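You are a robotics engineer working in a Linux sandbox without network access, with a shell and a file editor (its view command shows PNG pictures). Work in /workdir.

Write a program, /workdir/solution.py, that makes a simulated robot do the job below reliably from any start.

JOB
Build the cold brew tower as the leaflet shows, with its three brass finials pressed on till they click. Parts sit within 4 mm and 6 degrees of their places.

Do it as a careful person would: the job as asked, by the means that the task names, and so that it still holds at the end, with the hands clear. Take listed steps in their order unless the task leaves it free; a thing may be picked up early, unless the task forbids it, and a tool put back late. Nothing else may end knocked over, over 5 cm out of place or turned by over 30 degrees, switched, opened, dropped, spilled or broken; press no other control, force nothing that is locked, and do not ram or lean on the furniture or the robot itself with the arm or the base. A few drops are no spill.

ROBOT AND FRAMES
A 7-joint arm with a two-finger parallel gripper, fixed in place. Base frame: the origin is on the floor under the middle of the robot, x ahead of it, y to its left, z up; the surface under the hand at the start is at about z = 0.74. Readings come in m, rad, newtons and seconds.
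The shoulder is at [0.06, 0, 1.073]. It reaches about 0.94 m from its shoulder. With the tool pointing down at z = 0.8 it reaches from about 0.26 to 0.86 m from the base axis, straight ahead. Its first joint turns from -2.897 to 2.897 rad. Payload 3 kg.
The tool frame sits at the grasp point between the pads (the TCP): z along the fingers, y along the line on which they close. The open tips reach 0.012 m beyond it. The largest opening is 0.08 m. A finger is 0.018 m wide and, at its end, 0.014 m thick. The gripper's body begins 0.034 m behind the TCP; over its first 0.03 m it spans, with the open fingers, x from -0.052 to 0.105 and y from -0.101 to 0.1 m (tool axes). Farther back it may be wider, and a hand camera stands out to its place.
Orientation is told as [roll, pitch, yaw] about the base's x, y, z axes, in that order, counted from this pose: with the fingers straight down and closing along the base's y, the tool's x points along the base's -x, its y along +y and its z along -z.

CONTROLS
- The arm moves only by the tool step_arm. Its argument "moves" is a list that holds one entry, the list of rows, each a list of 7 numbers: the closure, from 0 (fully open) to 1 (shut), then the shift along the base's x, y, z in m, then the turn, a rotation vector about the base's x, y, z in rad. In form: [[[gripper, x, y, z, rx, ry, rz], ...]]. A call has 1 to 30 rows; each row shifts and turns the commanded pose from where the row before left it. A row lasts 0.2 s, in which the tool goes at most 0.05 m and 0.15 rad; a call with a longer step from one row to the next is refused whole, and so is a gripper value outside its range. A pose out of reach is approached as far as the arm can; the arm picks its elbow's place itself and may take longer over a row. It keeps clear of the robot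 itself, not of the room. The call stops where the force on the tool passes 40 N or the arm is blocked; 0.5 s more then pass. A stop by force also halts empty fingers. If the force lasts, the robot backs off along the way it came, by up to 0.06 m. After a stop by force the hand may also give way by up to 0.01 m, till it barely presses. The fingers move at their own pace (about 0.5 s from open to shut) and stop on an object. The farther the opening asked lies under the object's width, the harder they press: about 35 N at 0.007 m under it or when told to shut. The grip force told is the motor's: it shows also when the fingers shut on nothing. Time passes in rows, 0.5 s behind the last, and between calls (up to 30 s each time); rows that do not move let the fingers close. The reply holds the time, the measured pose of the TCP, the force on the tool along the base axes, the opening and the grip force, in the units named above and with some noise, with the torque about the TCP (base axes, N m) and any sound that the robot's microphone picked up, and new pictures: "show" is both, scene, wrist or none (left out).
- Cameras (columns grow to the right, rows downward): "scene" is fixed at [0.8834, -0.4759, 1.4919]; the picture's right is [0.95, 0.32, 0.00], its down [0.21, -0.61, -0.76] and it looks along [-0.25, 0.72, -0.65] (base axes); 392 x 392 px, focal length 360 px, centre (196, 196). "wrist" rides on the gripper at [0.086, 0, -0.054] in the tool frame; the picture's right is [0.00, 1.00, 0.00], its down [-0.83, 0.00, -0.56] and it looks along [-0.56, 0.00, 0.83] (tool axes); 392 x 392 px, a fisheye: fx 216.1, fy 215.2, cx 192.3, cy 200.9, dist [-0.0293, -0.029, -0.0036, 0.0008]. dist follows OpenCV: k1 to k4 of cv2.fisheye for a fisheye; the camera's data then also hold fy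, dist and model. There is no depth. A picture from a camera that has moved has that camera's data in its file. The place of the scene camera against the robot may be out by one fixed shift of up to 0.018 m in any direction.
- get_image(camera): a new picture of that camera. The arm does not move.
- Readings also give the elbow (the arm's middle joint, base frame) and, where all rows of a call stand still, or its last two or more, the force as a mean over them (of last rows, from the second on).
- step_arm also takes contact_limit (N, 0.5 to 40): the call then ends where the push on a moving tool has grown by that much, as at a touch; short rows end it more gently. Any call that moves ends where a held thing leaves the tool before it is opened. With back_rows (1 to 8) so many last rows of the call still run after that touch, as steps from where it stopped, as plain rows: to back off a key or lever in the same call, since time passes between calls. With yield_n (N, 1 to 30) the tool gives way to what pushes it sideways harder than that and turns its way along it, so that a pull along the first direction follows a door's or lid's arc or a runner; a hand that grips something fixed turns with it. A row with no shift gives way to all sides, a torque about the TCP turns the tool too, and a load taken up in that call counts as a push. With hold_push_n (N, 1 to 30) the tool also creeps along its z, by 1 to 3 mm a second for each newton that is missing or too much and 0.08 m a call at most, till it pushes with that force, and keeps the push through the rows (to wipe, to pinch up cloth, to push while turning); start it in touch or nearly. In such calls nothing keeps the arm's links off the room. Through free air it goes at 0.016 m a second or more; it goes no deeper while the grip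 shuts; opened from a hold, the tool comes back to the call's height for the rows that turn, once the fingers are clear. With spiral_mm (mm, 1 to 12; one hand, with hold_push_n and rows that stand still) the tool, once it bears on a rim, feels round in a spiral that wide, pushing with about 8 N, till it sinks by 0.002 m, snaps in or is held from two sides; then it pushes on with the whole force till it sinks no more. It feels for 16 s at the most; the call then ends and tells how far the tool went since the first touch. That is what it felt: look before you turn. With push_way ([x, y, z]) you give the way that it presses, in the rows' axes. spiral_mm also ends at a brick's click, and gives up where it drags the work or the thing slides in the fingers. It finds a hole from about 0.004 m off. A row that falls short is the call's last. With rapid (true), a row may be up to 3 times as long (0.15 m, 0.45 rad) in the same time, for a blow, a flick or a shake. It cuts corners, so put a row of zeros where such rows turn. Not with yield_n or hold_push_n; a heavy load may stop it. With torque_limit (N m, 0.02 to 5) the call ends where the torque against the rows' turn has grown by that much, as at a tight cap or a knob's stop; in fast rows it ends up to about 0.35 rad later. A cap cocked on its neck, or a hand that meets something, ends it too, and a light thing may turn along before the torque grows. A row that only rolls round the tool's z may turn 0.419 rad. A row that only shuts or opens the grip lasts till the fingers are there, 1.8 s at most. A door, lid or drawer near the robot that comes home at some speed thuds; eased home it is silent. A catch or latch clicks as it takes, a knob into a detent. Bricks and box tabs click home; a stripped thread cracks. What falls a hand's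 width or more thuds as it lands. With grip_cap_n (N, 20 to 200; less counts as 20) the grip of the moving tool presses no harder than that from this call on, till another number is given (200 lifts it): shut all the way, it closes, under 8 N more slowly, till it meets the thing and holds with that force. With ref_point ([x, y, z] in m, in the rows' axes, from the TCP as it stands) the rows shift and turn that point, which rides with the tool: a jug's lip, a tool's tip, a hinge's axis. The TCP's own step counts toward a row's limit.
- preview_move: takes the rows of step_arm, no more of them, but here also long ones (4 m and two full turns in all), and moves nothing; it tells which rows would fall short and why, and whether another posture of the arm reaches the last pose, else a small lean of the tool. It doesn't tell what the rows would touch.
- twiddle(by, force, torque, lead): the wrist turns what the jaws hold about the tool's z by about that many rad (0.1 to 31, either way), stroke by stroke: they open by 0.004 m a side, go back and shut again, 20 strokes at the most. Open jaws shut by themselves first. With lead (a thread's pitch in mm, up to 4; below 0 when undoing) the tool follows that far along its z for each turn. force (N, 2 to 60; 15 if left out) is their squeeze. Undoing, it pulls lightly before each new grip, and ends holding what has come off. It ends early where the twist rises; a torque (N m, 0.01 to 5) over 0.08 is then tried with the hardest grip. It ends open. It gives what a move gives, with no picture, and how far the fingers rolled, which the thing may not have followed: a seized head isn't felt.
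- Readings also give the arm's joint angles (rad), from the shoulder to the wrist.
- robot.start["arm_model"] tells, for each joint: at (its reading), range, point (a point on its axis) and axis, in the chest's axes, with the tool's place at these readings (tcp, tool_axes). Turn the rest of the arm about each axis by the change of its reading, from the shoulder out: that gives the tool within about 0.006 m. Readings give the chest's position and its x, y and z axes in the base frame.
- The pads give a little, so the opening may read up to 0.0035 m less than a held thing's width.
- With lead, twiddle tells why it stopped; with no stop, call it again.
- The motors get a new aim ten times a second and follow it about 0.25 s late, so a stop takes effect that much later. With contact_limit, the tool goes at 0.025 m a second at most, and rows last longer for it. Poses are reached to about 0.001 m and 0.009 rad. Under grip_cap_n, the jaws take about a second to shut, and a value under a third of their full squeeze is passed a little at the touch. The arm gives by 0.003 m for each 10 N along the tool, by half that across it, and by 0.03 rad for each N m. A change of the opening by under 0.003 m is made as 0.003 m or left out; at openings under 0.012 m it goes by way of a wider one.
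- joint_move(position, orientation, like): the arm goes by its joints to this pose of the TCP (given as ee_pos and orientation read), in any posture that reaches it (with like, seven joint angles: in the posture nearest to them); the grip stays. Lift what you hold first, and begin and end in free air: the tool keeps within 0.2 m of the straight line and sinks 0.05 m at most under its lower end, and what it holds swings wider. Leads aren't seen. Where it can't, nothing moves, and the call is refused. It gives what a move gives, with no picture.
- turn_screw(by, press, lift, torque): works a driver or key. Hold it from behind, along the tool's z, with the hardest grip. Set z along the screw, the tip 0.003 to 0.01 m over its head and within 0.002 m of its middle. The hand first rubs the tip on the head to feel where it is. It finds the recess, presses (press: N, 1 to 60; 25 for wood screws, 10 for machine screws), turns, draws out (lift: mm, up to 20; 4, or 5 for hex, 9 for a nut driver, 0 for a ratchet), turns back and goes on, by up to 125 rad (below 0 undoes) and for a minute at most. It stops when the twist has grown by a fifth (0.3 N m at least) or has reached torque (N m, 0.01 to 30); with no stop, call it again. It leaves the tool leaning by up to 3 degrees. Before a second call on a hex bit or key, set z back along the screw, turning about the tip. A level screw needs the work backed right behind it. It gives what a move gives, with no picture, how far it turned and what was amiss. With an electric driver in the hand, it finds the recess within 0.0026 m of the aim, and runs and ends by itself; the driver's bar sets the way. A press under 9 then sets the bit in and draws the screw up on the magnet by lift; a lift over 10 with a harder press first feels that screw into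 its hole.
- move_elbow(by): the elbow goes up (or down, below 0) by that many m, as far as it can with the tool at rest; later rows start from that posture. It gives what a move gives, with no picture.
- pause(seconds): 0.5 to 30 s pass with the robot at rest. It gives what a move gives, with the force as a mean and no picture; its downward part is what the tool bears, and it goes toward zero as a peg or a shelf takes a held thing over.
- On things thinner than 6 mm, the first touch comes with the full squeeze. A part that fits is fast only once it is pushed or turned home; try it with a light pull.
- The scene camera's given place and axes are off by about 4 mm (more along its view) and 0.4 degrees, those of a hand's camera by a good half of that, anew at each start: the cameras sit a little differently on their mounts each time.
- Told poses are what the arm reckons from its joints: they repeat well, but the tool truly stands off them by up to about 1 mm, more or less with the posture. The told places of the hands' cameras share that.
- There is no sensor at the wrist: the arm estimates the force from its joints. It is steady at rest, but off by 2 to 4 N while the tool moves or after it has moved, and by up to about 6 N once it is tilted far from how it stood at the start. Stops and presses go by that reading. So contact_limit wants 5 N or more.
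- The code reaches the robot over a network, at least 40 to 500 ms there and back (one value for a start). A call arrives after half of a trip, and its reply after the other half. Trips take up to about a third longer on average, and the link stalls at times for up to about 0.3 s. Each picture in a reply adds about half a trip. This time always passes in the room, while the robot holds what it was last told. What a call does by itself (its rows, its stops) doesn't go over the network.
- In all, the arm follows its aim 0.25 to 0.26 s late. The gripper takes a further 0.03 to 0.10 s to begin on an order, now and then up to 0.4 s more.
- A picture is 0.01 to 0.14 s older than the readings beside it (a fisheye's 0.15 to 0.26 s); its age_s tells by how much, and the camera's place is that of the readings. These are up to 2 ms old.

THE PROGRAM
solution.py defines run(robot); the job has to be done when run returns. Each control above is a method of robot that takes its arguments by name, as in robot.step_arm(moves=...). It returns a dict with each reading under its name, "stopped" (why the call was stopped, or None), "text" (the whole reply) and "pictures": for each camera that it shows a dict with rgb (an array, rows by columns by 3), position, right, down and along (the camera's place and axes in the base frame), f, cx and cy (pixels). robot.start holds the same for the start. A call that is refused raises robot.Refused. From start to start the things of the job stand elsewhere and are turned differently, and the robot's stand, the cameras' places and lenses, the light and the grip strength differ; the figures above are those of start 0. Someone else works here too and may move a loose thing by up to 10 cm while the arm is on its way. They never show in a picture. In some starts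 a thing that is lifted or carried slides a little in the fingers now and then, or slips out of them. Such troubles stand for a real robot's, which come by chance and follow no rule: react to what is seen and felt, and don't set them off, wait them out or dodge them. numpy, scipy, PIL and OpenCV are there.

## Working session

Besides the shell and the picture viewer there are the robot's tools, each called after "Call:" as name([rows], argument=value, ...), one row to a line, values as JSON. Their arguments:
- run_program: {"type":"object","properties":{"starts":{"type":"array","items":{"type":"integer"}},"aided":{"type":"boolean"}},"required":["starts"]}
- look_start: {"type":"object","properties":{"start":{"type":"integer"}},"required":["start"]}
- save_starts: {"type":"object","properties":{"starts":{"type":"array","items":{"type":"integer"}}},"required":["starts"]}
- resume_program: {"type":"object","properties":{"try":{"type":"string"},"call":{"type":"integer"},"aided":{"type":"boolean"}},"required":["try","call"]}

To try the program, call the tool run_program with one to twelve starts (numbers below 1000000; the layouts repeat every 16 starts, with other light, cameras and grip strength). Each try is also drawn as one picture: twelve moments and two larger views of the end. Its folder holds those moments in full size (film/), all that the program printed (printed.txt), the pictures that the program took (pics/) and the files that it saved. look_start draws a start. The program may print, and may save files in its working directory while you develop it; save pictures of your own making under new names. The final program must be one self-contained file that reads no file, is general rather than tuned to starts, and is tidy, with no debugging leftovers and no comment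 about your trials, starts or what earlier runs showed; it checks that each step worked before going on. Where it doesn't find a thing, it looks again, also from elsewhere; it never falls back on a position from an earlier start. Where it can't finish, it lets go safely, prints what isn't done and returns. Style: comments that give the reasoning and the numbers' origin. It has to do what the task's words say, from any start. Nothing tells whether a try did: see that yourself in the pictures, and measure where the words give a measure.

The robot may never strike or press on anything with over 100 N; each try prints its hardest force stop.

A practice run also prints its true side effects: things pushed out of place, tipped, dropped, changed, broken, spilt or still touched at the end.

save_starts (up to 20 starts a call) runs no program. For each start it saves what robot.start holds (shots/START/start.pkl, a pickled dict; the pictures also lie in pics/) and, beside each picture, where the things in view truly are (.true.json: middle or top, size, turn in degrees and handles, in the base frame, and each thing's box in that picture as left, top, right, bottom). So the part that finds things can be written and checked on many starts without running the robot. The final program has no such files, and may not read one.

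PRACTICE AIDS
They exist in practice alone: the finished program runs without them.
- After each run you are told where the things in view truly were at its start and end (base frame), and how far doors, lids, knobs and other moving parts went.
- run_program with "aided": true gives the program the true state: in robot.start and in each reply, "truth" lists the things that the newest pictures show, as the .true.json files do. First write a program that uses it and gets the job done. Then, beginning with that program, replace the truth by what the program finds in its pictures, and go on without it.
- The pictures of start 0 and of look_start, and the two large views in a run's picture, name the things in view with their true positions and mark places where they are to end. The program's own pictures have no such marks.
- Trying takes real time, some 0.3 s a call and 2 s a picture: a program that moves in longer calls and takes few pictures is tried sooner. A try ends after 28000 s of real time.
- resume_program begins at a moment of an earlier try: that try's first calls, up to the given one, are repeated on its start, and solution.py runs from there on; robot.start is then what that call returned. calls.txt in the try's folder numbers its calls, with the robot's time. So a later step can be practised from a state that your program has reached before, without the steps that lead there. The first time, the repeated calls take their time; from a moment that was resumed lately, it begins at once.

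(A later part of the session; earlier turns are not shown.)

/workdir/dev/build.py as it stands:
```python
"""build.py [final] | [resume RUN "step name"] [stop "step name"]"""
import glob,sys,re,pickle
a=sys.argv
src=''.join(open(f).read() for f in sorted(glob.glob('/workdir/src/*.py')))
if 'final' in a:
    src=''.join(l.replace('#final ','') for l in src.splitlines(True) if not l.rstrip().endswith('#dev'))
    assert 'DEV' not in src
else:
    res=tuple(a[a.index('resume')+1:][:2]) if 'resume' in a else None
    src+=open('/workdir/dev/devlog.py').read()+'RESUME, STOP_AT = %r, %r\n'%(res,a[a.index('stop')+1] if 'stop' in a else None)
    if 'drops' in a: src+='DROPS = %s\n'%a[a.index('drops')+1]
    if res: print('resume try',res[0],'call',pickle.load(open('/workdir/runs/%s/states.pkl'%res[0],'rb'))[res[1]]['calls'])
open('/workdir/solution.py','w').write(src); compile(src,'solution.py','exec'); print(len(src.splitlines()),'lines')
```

```bash
cd /workdir; cat src/h_job.py
```

```text
# --------------------------------------------------------------------------
# Taking parts and seating them.
# --------------------------------------------------------------------------

# Where to try again after landing on a rim: most seats leave 0.5 to 1 mm of play.
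# A long part may also have swung between the pads, which moves its foot along x.
PECKS = [np.zeros(3)] * 2 + [r * heading(angle) for r in (0.0009, 0.0018) for angle in np.array([0, 3, 1, 4, 2, 5]) * np.pi / 3]
SWINGS = [np.array([x, 0, 0]) for x in (0.003, -0.003, 0.005, -0.005)]
CHAMFERED = ("walnut post", "beech post", "shelf", "finial", "needle")    # these find their way under a push


def slide_of(part):
    """How much lower a held part may hang: it can slide till it leaves the
    fingers, and a flat one can swing between them."""
    return max(part.shape.overlap, 0.025)


class Builder(Bench):
    def __init__(self, robot):
        super().__init__(robot)
        self.steps = leaflet_steps()
        self.planner = None
        self.grip = None          # how the held part was taken,
        self.first_seen = None    # how it looked in the hand then,
        self.last_seen = None     # and how since
        self.clicks_before = 0    # clicks heard before the latest part went to its seat
        self.undone = []          # what went wrong for good

    # ---- taking ----

    def approach(self, part, grip, pose, rise):
        """Measure the part from above and bring the open jaws over it.  There it gets
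        a second look, as it may have been moved meanwhile.  Returns the pose for
        the grip, or None if things do not stand as they did for the plan."""
        self.arm.closure, yaw = 1 - grip.opening / FULL_OPENING, part.yaw
        slender = part.shape.height > 0.1 and not part.lying    # its sides are seen best from the slant
        view = self.look(self.outlook(pose, part.point([0, 0, grip.hold]), pose.tcp[2] + rise, not slender) or pose.moved(rise * UP))
        if not (self.is_there(part, view, 0.005, adopt=True) and self.neighbours_there(part, view)):
            return None
        pose = grip.pose(part, pose.yaw + wrap(part.yaw - yaw))
        view = self.look(pose.moved(rise * UP))
        return pose if self.is_there(part, view, 0.003) and self.neighbours_there(part, view) else None

    def take(self, candidates, step):
        """Grip one of the candidates in a way that suits the step, and lift it."""
        for _ in range(5):
            seat = step.seat(self.tower)
            plan = self.planner.plan(candidates, self.parts, step, seat)
            if plan is None:
                self.changed = True
                raise Trouble(f"no room for a grip on the {step.kind}")
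            part, grip, pose = plan
            DEV.note("plan", part.kind, "r %.2f twist %.2f pitch %.2f lower %.2f" % (polar(part.at)[0], pose.twist, grip.pitch, grip.lower))  #dev
            rise = lift_for(part) + step.gates[0] * is_at(part, seat, 0.03)
            if pose := self.approach(part, grip, pose, rise):
                break
        else:
            raise Trouble(f"the {step.kind} was never where it was looked for")
        above = pose.moved(rise * UP)
        if np.linalg.norm(self.arm.tcp - above.tcp) > 0.002:
            self.travel(above)
        self.way_out = above.tcp[2]
        # The force reading may jump by itself, so only a second stop is believed.
        why = self.attempt([pose], step=0.005, contact_limit=TOUCH) and self.attempt([pose], step=0.005, contact_limit=TOUCH)
        if why is None:
            self.servo(np.zeros(3), pose.tcp, 0.001)
        if why or np.linalg.norm(self.arm.tcp - pose.tcp) > 0.002:
            raise Trouble(f"the fingers did not get down round the {part.kind}")
        self.arm.jaws(0.0, show="wrist")
        DEV.note("gripped", part.kind, self.arm.opening, self.arm.reply["finger_force"])  #dev
        if abs(self.arm.opening - part.shape.width + 0.0008) > 0.0025:    # the pads give by 0.8 mm
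            opening = self.arm.opening
            self.arm.jaws(grip.opening)
            raise Trouble(f"the jaws closed to {opening:.4f} on the {part.kind}")
        self.parts.remove(part)
        self.grip, self.haunts = grip, [part, replace(seat, built=False)]
        self.held = in_tool(part, self.arm.tcp, self.arm.axes)
        self.first_seen, _ = self.in_hand(self.view(), self.held, (0.001, 0.001, 0.0007, 0, 0.005, 0), (), "ref")
        self.held, self.first_seen = centred(self.held), centred(self.first_seen)
        self.last_seen = self.first_seen
        self.go([above], step=0.006)

    def in_hand(self, view, held, spread, search, tag=None):
        """The held part as a picture shows it, in tool axes, and by how many of its
        outline points more than chance (one in five) lie on edges.  Slides and
        swings run up the picture, so only edges across that way count, unless
        the part was taken lying and its distance is in doubt as well."""
        tcp, axes, level = self.arm.tcp, self.arm.axes, turn(self.arm.pose.yaw)
        found, support = measure([view], in_room(held, tcp, axes), self.parts, spread, search, level, tcp)
        if tag: DEV.fit(tag, view, in_room(held, tcp, axes), found, support, self.parts, level)  #dev
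        points, normals = visible_outline(view, found, self.parts)
        if not len(points):
            return held, 0.0
        uv = view.project(found.point(points))
        offset, _ = view.edge_near(uv, normals, 2)
        edge = uv + offset[:, None] * normals
        on_edge = view.evidence(edge, normals) * np.exp(-offset ** 2 / 2)
        crowd = np.exp(-((edge[:, None] - edge) ** 2).sum(-1) / 2).sum(1)    # rings seen edge-on must not all claim one edge
        score = (on_edge - 0.2) / crowd @ np.maximum(normals[:, 1] ** 2, self.haunts[0].lying)
        if held.kind in ("finial", "needle"):
            # These show few such edges.  But brass is warm or dark, so where the top
            # should be and the picture is pale, the part is not.
            top = view.project(found.point((found.shape.height - np.arange(0.002, 0.015, SPACING))[:, None] * UP))
            warm, _, light = tints(sample(view.rgb, top)).T
            score -= (ramp(warm, 0.3, 0.15) * ramp(light, 3.9, 4.3)) @ view.shows(top)
        return in_tool(found, tcp, axes), score

    def check_hand(self, view, tag):
        """Follow the part if it has slid or swung between the pads.  A swing runs
        along the line of sight, where a fit wanders easily, so each freedom has to
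        earn some outline points.  The sideways place is always taken as seen:
        then the camera's own error cancels against the seat's."""
        slides, swings = (2, np.arange(-slide_of(self.held), 0.006, 0.0007)), (4, span(0.3, 0.02))
        fits, ways = [], [(0, self.first_seen, (0.0003, 0.001, 0.0003, 0, 0.002, 0), ()),
                          (0, self.last_seen, (0.0003, 0.001, 0.0003, 0, 0.002, 0), ()),
                          (3, self.first_seen, (0.0003, 0.001, 0.01, 0, 0.002, 0), [slides]),
                          (8, self.first_seen, (0.001, 0.001, 0.01, 0, 0.1, 0), [slides, swings])]
        if self.haunts[0].lying:    # it may have slid across its length as it was lifted
            ways.append((12, self.first_seen, (0.01, 0.001, 0.01, 0, 0.1, 0),
                         [(0, span(0.012, 0.0015)), (2, span(0.015, 0.001)), swings]))
        for cost, start, spread, search in ways:
            found, points = self.in_hand(view, start, spread, search)
            if not search:
                found = replace(start, at=np.array([start.at[0], found.at[1], start.at[2]]))
            fits.append((points - cost, found))
        points, found = max(fits, key=lambda fit: fit[0])
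        DEV.hand(tag, self, view, fits, found)  #dev
        if points > 0:
            self.held = replace(found, at=self.held.at + found.at - self.last_seen.at,
                                axes=found.axes @ self.last_seen.axes.T @ self.held.axes)
            self.last_seen = found

    # ---- seating ----

    def servo(self, point, goal, within=0.00035):
        """Bring a point of the tool over the goal, by the readings.  The joints
        stick through steps under 1 mm, so a small step backs off first."""
        for _ in range(6):
            miss = (goal - self.arm.tcp - self.arm.axes @ point) * [1, 1, 0]
            size = np.linalg.norm(miss)
            DEV.trace(size)  #dev
            if size < within:
                break
            pose = self.arm.pose
            self.go([pose.moved(miss)] if size > 0.0012 else [pose.moved(-0.0015 * miss / size)] * 2 + [pose.moved(0.6 * miss)])

    def pose_for(self, step, yaw, height):
        """The tool's pose that holds the part as it is to rest, so high over its seat."""
        seat, axis = step.seat(self.tower), FINGERS_DOWN @ self.held.axes[:, 2]
        pose = Pose(np.zeros(3), yaw, lean_toward(seat, yaw) - np.arctan2(axis[0], axis[2]))
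        if step.caged:    # between the posts the hand can neither tilt nor shift
            if abs(pose.pitch) > 0.09 or abs(self.held.at[0] - self.grip.behind) > 0.003:
                raise Trouble(f"the {step.kind} hangs askew in the fingers")
            pose.pitch = 0.0
        if step.kind == "shelf":
            pose.yaw += wrap(seat.yaw - in_room(self.held, pose.tcp, pose.axes).yaw, THIRDS[1])
        return pose.moved(seat.at + height * UP - pose.axes @ self.held.at)

    def over_seat(self, step):
        return self.held_part().at[2] - step.seat(self.tower).at[2]

    def check_seat(self, step, view):
        """Measure what the part is to sit on.  False if the tower has been moved."""
        seen = []
        for name in (step.guide,) if step.guide else step.hosts:
            host = self.tower[name]
            others = self.besides(host)
            if in_sight(view, host, others) > 0.1:
                found, support = measure([view], host, others, (0.002, 0.002, 0.0007, 0, 0, 0.02 * (host.kind in ("base", "shelf"))),
                                         [(0, span(0.003, 0.001)), (1, span(0.003, 0.001))])
                DEV.fit("hover", view, host, found, support, others, turn(self.arm.pose.yaw))  #dev
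                seen.append(support)
                if support >= SEEN:
                    carry_along(self.tower.values() if step.guide else [host], replace(host), found)
        return max(seen, default=1) > SEEN / 2

    def rod_top(self, step, view):
        """Where the rod ends that the lid has to be threaded on; it may lean."""
        rod = self.tower[step.threads]
        found, support = measure([view], rod, self.besides(rod), (0.0005, 0.0005, 0.0007, 0.03, 0.03, 0),
                                 [(3, span(0.05, 0.01)), (4, span(0.05, 0.01))])
        DEV.fit("rod", view, rod, found, support, self.besides(rod), turn(self.arm.pose.yaw))  #dev
        return (found if support >= SEEN else rod).point([0, 0, rod.shape.height])

    def push(self, force):
        self.attempt([], rest=8, hold_push_n=force, push_way=[0, 0, -1])

    def descend(self, step, gate, end):
        """Down from over the gate until something is touched; slowly through the
        gate itself, so that a landing on a rim stays light."""
        lined_up, height = self.arm.pose, self.over_seat(step)
        heights = [*np.arange(height - 0.0012, max(gate - 0.004, end), -0.0012), end]
        return self.attempt([lined_up.moved((z - height) * UP) for z in heights], step=0.002 if end < 0 else 0.005,
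                            contact_limit=TOUCH)

    def pass_gate(self, step, yaw, number):
        """From over one gate, down to over the next one or onto the seat."""
        gate, last = step.gates[number], number + 1 == len(step.gates)
        # Depths are felt to about 0.6 mm; a finial rests 1.5 mm high, on its catch.
        seated = np.clip(0.6 * gate, 0.0024, 0.003) + 0.0015 * (step.kind == "finial")
        for tries, peck in enumerate(PECKS + SWINGS * (self.held.shape.tips > 0.055)):
            if step.place and tries == 2:    # it is down, and hangs lower in the fingers than was seen
                seated = gate - 0.004 if gate else slide_of(self.held)
            view = self.look()
            self.check_hand(view, "hand")
            if not self.check_seat(step, view):
                self.missing.append((self.tower["base"], []))
                raise Trouble(f"the place for the {step.kind} is not as it was")
            # The last move aims 6 mm too deep, so that it ends on the seat by touch,
            # and deeper by any slide, in case that was seen wrongly.
            end = (-0.006 - np.linalg.norm(self.last_seen.at - self.first_seen.at) if last
                   else min(step.gates[number + 1] + HOVER, gate - 0.004))
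            goal = self.rod_top(step, view) if step.threads and number == 0 else step.seat(self.tower).at
            shift = (goal - step.seat(self.tower).at) * [1, 1, 0] + peck @ turn(yaw).T
            why = self.attempt([self.pose_for(step, yaw, gate + 0.003).moved(shift)], step=0.003, contact_limit=TOUCH)
            if why is None:
                if gate:
                    self.servo(self.held.at, step.seat(self.tower).at + shift, 0.00035 if last else 0.0007)
                DEV.note("miss", (self.held_part().at - step.seat(self.tower).at - shift) * 1e3)  #dev
                why = self.descend(step, gate, end)
            DEV.note("down", (why or "")[:18], (self.held_part().at - step.seat(self.tower).at) * 1e3, self.arm.reply["ft_force"])  #dev
            if why is None and not last:
                return
            if last and seated < self.over_seat(step) < gate + (0.002 if step.kind in CHAMFERED else -0.003):
                self.push(10)
                DEV.note("  !! pushed", (self.held_part().at - step.seat(self.tower).at) * 1e3, self.arm.reply["ft_force"])  #dev
            self.check_hand(self.look(), "touch")
            if last and self.over_seat(step) < seated and (why or self.over_seat(step) > end + 0.002):
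                return
            DEV.note("  !! peck", step.name, self.over_seat(step) * 1e3)  #dev
            self.rise(self.pose_for(step, yaw, gate + HOVER))
        raise Trouble(f"the {step.kind} does not come to rest in its place")

    def carry(self, goal):
        """Take the held part to a pose.  It stays low until it is near there, so that
        it cannot fall far."""
        start, balls, cylinders = self.arm.pose, self.balls(), cylinders_of(self.parts)
        low = max(start.tcp[2], passing_height(start, balls), passing_height(goal, balls))
        for pose in sweep(start, goal)[::-1] if goal.tcp[2] > low + 0.05 else ():
            pose = replace(pose, pitch=goal.pitch).at_height(low)
            if (apart(pose.tcp, goal.tcp) > 0.16 and apart(pose.tcp, start.tcp) > 0.08
                    and self.room.shaft(pose, goal.tcp[2] - low, balls, cylinders) > 0.025):
                self.travel(pose)
                break
        self.travel(goal)

    def put(self, step):
        """Set the held part on its seat, let go and look at it."""
        _, pose = self.planner.seat_pose(self.grip, step, step.seat(self.tower), cylinders_of(self.parts),
                                         self.arm.pose.twist if step.place else 0.0)
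        if pose is None:
            raise Trouble(f"no room for the hand at the {step.kind}'s place")
        # The part may have slid down on the way, so the last stretch is guarded.
        hover, slide = self.pose_for(step, pose.yaw, step.gates[0] + HOVER), slide_of(self.held)
        DEV.drop(self, step)  #dev
        self.carry(hover.moved(slide * UP).within_reach())
        self.way_out = hover.tcp[2] + slide
        self.attempt([hover], step=0.005, contact_limit=TOUCH)
        for number in range(len(step.gates)):
            self.pass_gate(step, pose.yaw, number)
        part = step.seat(self.tower)
        part = replace(part, at=np.r_[self.held_part().at[:2], part.at[2]])
        clear = self.arm.pose.moved(max(lift_for(part) + 0.013, step.caged * (step.gates[0] + HOVER)) * UP)
        self.held, self.way_out = None, clear.tcp[2]
        self.parts.append(part)
        self.arm.jaws(self.grip.opening)
        self.rise(clear)
        self.way_out = None
        self.check_placed(part, self.look())
        return part

    def press_home(self, finial, clicks):
        """Press on the dome with the shut fingertips until there is one more than so
        many clicks; in a grip it would slide first.  True if that was heard."""
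        over = Pose(finial.at + (finial.shape.height + 0.0127 + 0.003) * UP, self.arm.pose.yaw)
        self.arm.closure = 1.0
        self.travel(over.moved(0.01 * UP), rest=2)
        self.way_out = over.tcp[2] + 0.02
        self.go([over], step=0.005, contact_limit=TOUCH)
        self.servo(np.zeros(3), over.tcp, 0.001)
        for force in (15, 22, 30, 30):
            if self.arm.clicks == clicks:
                self.push(force)
                DEV.note("pressed", force, (self.arm.tcp - over.tcp) * 1e3, self.arm.reply["ft_force"], self.arm.clicks)  #dev
        self.rise(over.at_height(self.way_out))
        return self.arm.clicks > clicks

    def check_placed(self, part, view):
        """The part must stand as it was let go; if not, it counts as loose again."""
        others, level, spin = self.besides(part), turn(self.arm.pose.yaw), 0.02 * (part.kind == "shelf")
        seated, support = measure([view], part, others, (0.001, 0.001, 0.0007, 0.002, 0.002, spin),
                                  [(0, span(0.002, 0.001)), (1, span(0.002, 0.001))], level)
        DEV.fit("placed", view, part, seated, support, others, level)  #dev
        free, better = measure([view], part, others, (0.001, 0.001, 0.004, 0.08, 0.08, spin),
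                               [(2, span(0.004, 0.001) + 0.003), (3, span(0.12, 0.03)), (4, span(0.12, 0.03))], level)
        DEV.fit("free", view, part, free, better, others, level)  #dev
        if better > support + 0.15 and (free.at[2] > part.at[2] + 0.002 or abs(free.lean - part.lean) > 0.05):
            part.at, part.axes, part.built = free.at, free.axes, False
            raise Trouble(f"the {part.kind} does not sit flat")
        if support < SEEN / 2:
            self.parts.remove(part)
            self.missing.append((replace(part, built=False, racked=False), [replace(part, built=False)]))
            raise Trouble(f"the {part.kind} is not where it was let go")
        part.at, part.axes = np.r_[seated.at[:2], part.at[2]], turn(seated.yaw, part.lean)

    # ---- the whole job ----

    def put_back(self):
        if self.held:
            self.put(setting_down(self.haunts[0]))

    def make_room(self):
        """Move the loose parts that could not be taken at their turn."""
        for _ in LOOSE_KINDS:
            if not (self.changed and (clearing := self.planner.clearing(self.parts, self.tower, self.parked))):
                break
            part, step = clearing
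            DEV.note("=== park", part.kind, step.place.middle, step.place.lean)  #dev
            self.take([part], step)
            part = self.put(step)
            self.parked += [] if part.lying else [part]
        self.changed = False

    def do(self, step):
        """One step of the leaflet, from whatever state an earlier trouble has left."""
        self.put_back()
        while self.missing:
            self.find_again(*self.missing[0])
            self.missing.pop(0)
        if step.name not in self.tower:
            self.make_room()
            self.take(loose(step.kind, self.parts), step)
            self.clicks_before = self.arm.clicks
            self.tower[step.name] = self.put(step)
        if step.kind == "finial" and not self.press_home(self.tower[step.name], self.clicks_before):
            self.undone.append(f"{step.name} did not click")

    def build(self):
        if not DEV.restore(self):  #dev
          self.survey(); self.refine_mount()  #dev
        #final self.survey()
        #final self.refine_mount()
        self.planner = Planner(self.room, self.steps)
        for step in self.steps:
            if step.name in self.tower: continue  #dev
            if DEV.checkpoint(self, step.name): return  #dev
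            for _ in range(6):
                try:
                    self.do(step)
                    break
                except Trouble as trouble:
                    print(f"{step.name}: {trouble}")
                if self.arm.crashes:
                    raise Trouble("a glass has broken")
            else:
                raise Trouble(f"the {step.name} is not in place")

    def let_go(self):
        """Free the hand: put the part back, or else lower it until it touches."""
        try:
            self.put_back()
        except Trouble:
            if self.held:
                self.attempt([self.arm.pose.moved((TABLE - self.held_part().lowest - 0.005) * UP)], step=0.005, contact_limit=TOUCH)
                self.held, self.way_out = None, self.arm.tcp[2] + 0.08
                self.arm.jaws(self.grip.opening)

    def stand_back(self):
        """Withdraw the hand, with a last look at the whole tower."""
        tower = as_one(list(self.tower.values()))
        pose = facing(tower.at - 0.12 * heading(polar(tower.at)[1]), 0.0)
        view = self.look(self.outlook(pose, tower.middle, tower.at[2] + tower.shape.height + 0.06))
        if self.locate(tower, view, without(self.parts, *self.tower.values()))[1] < SEEN:
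            self.undone.append("the tower does not look as it was built")


def centred(held):
    """Once a part is free, the jaws centre it and square it to the pads."""
    axis = held.axes[:, 2] * [1, 0, 1]
    squared = Rotation.from_rotvec(np.cross(held.axes[:, 2], axis)).as_matrix() @ held.axes
    return replace(held, at=held.at * [1, 0, 1], axes=squared)


def run(robot):
    robot = DEV.wrap(robot)  #dev
    builder = Builder(robot)
    for phase in (builder.build, builder.let_go, builder.stand_back):
        try:
            phase()
        except Trouble as trouble:
            builder.undone.append(str(trouble))
        except Exception:  #dev
            DEV.save(builder); raise  #dev
        if builder.room is None:
            break
    left = [step.name for step in builder.steps if step.name not in builder.tower]
    if left:
        builder.undone.append("still to be placed: " + ", ".join(left))
    print("Not done: " + "; ".join(builder.undone) if builder.undone else "The tower is built.")
    DEV.save(builder)  #dev
```

```bash
cd /workdir; python3 dev/build.py; grep -n "DROPS\|STOP" solution.py | head; cat dev/devlog.py; cat dev/stats.py
```

```text
2257 lines
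2174:        if step.place or not DROPS.get(step.name):
2176:        low, high = DROPS[step.name].pop(0)
2225:        return name == STOP_AT
2255:DEV, LOUD, DROPS = Dev(), False, {}
2257:RESUME, STOP_AT = None, None


class Dev:
    def __init__(self):
        self.lines, self.said, self.pending = [], 0, None
        self.log, self.clock, self.calls, self.states, self.sizes = [], 0, 0, {}, []
        np.set_printoptions(suppress=True, precision=3, linewidth=200)

    def note(self, *words):
        if self.sizes:
            words, self.sizes = words + ("servo", *self.sizes), []
        line = " ".join(map(str, ["%5.0f" % self.clock, *[np.round(w, 4) if isinstance(w, float) else w for w in words]]))
        self.lines.append(line)
        if LOUD or (any(k in line for k in ("!!", "SLID", "again close")) and "snap" not in line and "left the tool" not in line):
            self.said += 1
            if self.said < 9: real_print(line[:110])

    def hand(self, tag, b, view, fits, found):
        tcp, axes = b.arm.tcp, b.arm.axes
        self.fit(tag, view, in_room(b.last_seen, tcp, axes), in_room(found, tcp, axes), 0.0, b.parts, turn(b.arm.pose.yaw))
        self.lines[-1] += " pts " + str([round(float(f[0])) for f in fits])
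        if np.linalg.norm((found.at - b.last_seen.at)[::2]) > 1e-6:
            self.note("SLID", found.kind, tag, (found.at - b.last_seen.at) * 1e3, [round(float(f[0])) for f in fits])

    def call(self, arm, rows, guard):
        r = arm.reply
        self.clock = r["clock"]
        self.reply = {k: v for k, v in r.items() if k not in ("pictures", "truth")}
        self.log.append(("call", self.reply, guard, np.sum(rows, 0)))
        known = {"stopped", "text", "clock", "ee_pos", "orientation", "ft_force", "mean force", "wrist_torque", "opening",
                 "finger_force", "joint angles", "elbow", "pictures", "truth", "chest position", "chest axes",
                 "joints allow a turn about the tool's z of", "stops so far", "hardest press of base, trunk or arm so far"}
        extra = {k: v for k, v in r.items() if k not in known and not k.startswith('stopped')}
        if extra or (r["stopped"] and "contact_limit" not in guard):
            self.note("  !!", r["stopped"], extra, np.round(r["joint angles"], 2))

    def fit(self, tag, view, before, after, support, others, frame=np.eye(3)):
        pack = lambda p: (p.kind, p.at.copy(), p.axes.copy())
        self.log.append(("fit", tag, np.array(view.picture["position"]), self.reply, pack(before), pack(after), support,
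                         [pack(o) for o in others]))
        rot = Rotation.from_matrix(after.axes @ before.axes.T).as_rotvec() @ frame
        self.note("  %-6s %-13s sup %.2f d" % (tag, after.kind, support), np.round((after.at - before.at) @ frame * 1e3, 1), np.round(rot * 1e3))

    def rated(self, rated):
        best = sorted(rated, key=lambda r: -r[0])[:4]
        self.note("  rated", *["%.0f/%.2f(%.3f %.3f %.3f y%.2f l%.2f)" % (m, f[1], *f[0].middle, f[0].yaw, f[0].lean) for m, f in best])

    def drop(self, b, step):
        """Practice: let the part go somewhere along its carry, to try the recovery."""
        if step.place or not DROPS.get(step.name):
            return
        low, high = DROPS[step.name].pop(0)
        self.pending = [np.random.default_rng(int(abs(b.arm.tcp[0]) * 1e6)).integers(low, high + 1), b]

    def dropping(self, thing, k):
        rows, (n, b) = np.array(k["moves"][0]), self.pending
        if len(rows) < n + 2 and "contact_limit" not in k:
            self.pending[0] = max(n - len(rows), 0)
            return thing(**k)
        self.pending = None
        if "contact_limit" in k:
            return thing(**k)
        rows = rows[:n + 2]
        rows[-2:, 0] = 1 - (b.held.shape.width + 0.008) / FULL_OPENING
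        first = thing(moves=[rows.tolist() + [[rows[-1, 0], 0, 0, 0.02, 0, 0, 0]]])
        reply = dict(thing(moves=[[[1.0, 0, 0, 0, 0, 0, 0]] * 3]))
        self.note("  !! DROP", b.held.kind, n, in_room(b.held, np.array(first["ee_pos"]), tool_axes(first)).at - 0.02 * UP, first.get("heard"), reply["opening"])
        reply["stopped"] = "the held thing left the tool"
        return reply

    def trace(self, size):
        self.sizes.append(round(size * 1e3, 1))

    def wrap(self, robot):
        dev = self
        self.__init__()

        class Counting:
            def __getattr__(_, name):
                thing = getattr(robot, name)
                if not callable(thing) or name == "Refused":
                    return thing

                def call(**k):
                    reply = dev.dropping(thing, k) if dev.pending and name == "step_arm" else thing(**k)
                    dev.calls += 1
                    return reply
                return call
        return Counting()

    def checkpoint(self, b, name):
        import pickle
        pack = lambda p: (p.kind, p.at.copy(), p.axes.copy(), p.built, p.racked)
        index = lambda p: [i for i, q in enumerate(b.parts) if q is p][0]
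        self.states[name] = dict(calls=self.calls, mount=b.mount, parts=[pack(p) for p in b.parts],
                                 tower={k: index(p) for k, p in b.tower.items()}, parked=[index(p) for p in b.parked if p in b.parts],
                                 arm=(b.arm.closure, b.arm.aim_tcp, b.arm.aim_axes))
        self.states["room"] = (b.room.cells[0, 0], b.room.inland.astype(np.float16), b.room.leaflet and pack(b.room.leaflet))
        pickle.dump(self.states, open("states.pkl", "wb"))
        self.note("=== %s (call %d)" % (name, self.calls))
        return name == STOP_AT

    def restore(self, b):
        import pickle
        if not RESUME:
            return False
        self.states = pickle.load(open("/workdir/runs/%s/states.pkl" % RESUME[0], "rb"))
        s = self.states[RESUME[1]]
        self.calls, b.mount, b.parts = s["calls"], s["mount"], [Part(*p) for p in s["parts"]]
        for p in b.parts: p.racked = bool(not p.built and p.at[2] > TABLE + 0.003)
        b.tower, b.parked = {k: b.parts[i] for k, i in s["tower"].items()}, [b.parts[i] for i in s["parked"]]
        b.arm.closure, b.arm.aim_tcp, b.arm.aim_axes = s["arm"]; b.changed = len(b.tower) == 1
        corner, inland, leaflet = self.states["room"]
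        b.room = Room.__new__(Room); b.room.caution = 0
        x, y = np.meshgrid(*[np.arange(len(inland)) * CELL] * 2)
        b.room.cells, b.room.inland, b.room.leaflet = np.stack([x, y, 0 * x], -1) + corner, inland.astype(np.float32), leaflet and Part(*leaflet)
        return True

    def save(self, builder):
        import pickle
        pickle.dump((builder.mount, self.log), open("log.pkl", "wb"))
        open("notes.txt", "w").write("\n".join(self.lines) + "\n")
        print("built", len(builder.tower), "clicks", builder.arm.clicks)


def print_and_note(*words, print=print):
    DEV.lines.append("PRINT " + " ".join(map(str, words)))
    print(*words)


DEV, LOUD, DROPS = Dev(), False, {}
real_print, print = print, print_and_note
"""stats.py RUNGLOB : per kind support and offsets of the logged fits"""
from ld import *
import collections
runs=sorted(sum([glob.glob('/workdir/runs/'+g) for g in sys.argv[1:]],[])); T=collections.defaultdict(list); R=collections.defaultdict(list)
for d in runs:
    _,log=pickle.load(open(d+'/log.pkl','rb'))
    for e in log:
        if e[0]=='fit':
            lv=turn(e[3]['orientation'][2]); dd=(e[5][1]-e[4][1])@lv*1e3
            T[e[1],e[4][0]].append([e[6],*dd]); R[d[-11:],e[1]].append(dd)
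for tag in ('locate','beside','ref','hand','hover','rod','touch','placed'):
    print(tag)
    for (t,k),v in T.items():
        if t==tag: v=np.array(v); print('   %-14s n %3d sup min %.2f p10 %.2f med %.2f   med d'%(k,len(v),v[:,0].min(),np.percentile(v[:,0],10),np.median(v[:,0])),np.round(np.median(v[:,1:],0),1),'mad',np.round(1.48*np.median(abs(v[:,1:]-np.median(v[:,1:],0)),0),1))
for d in runs: print(d[-11:],*[(t,np.round(np.median(R[d[-11:],t],0),1).tolist()) for t in ('ref','hand','hover','placed') if R[d[-11:],t]])
```

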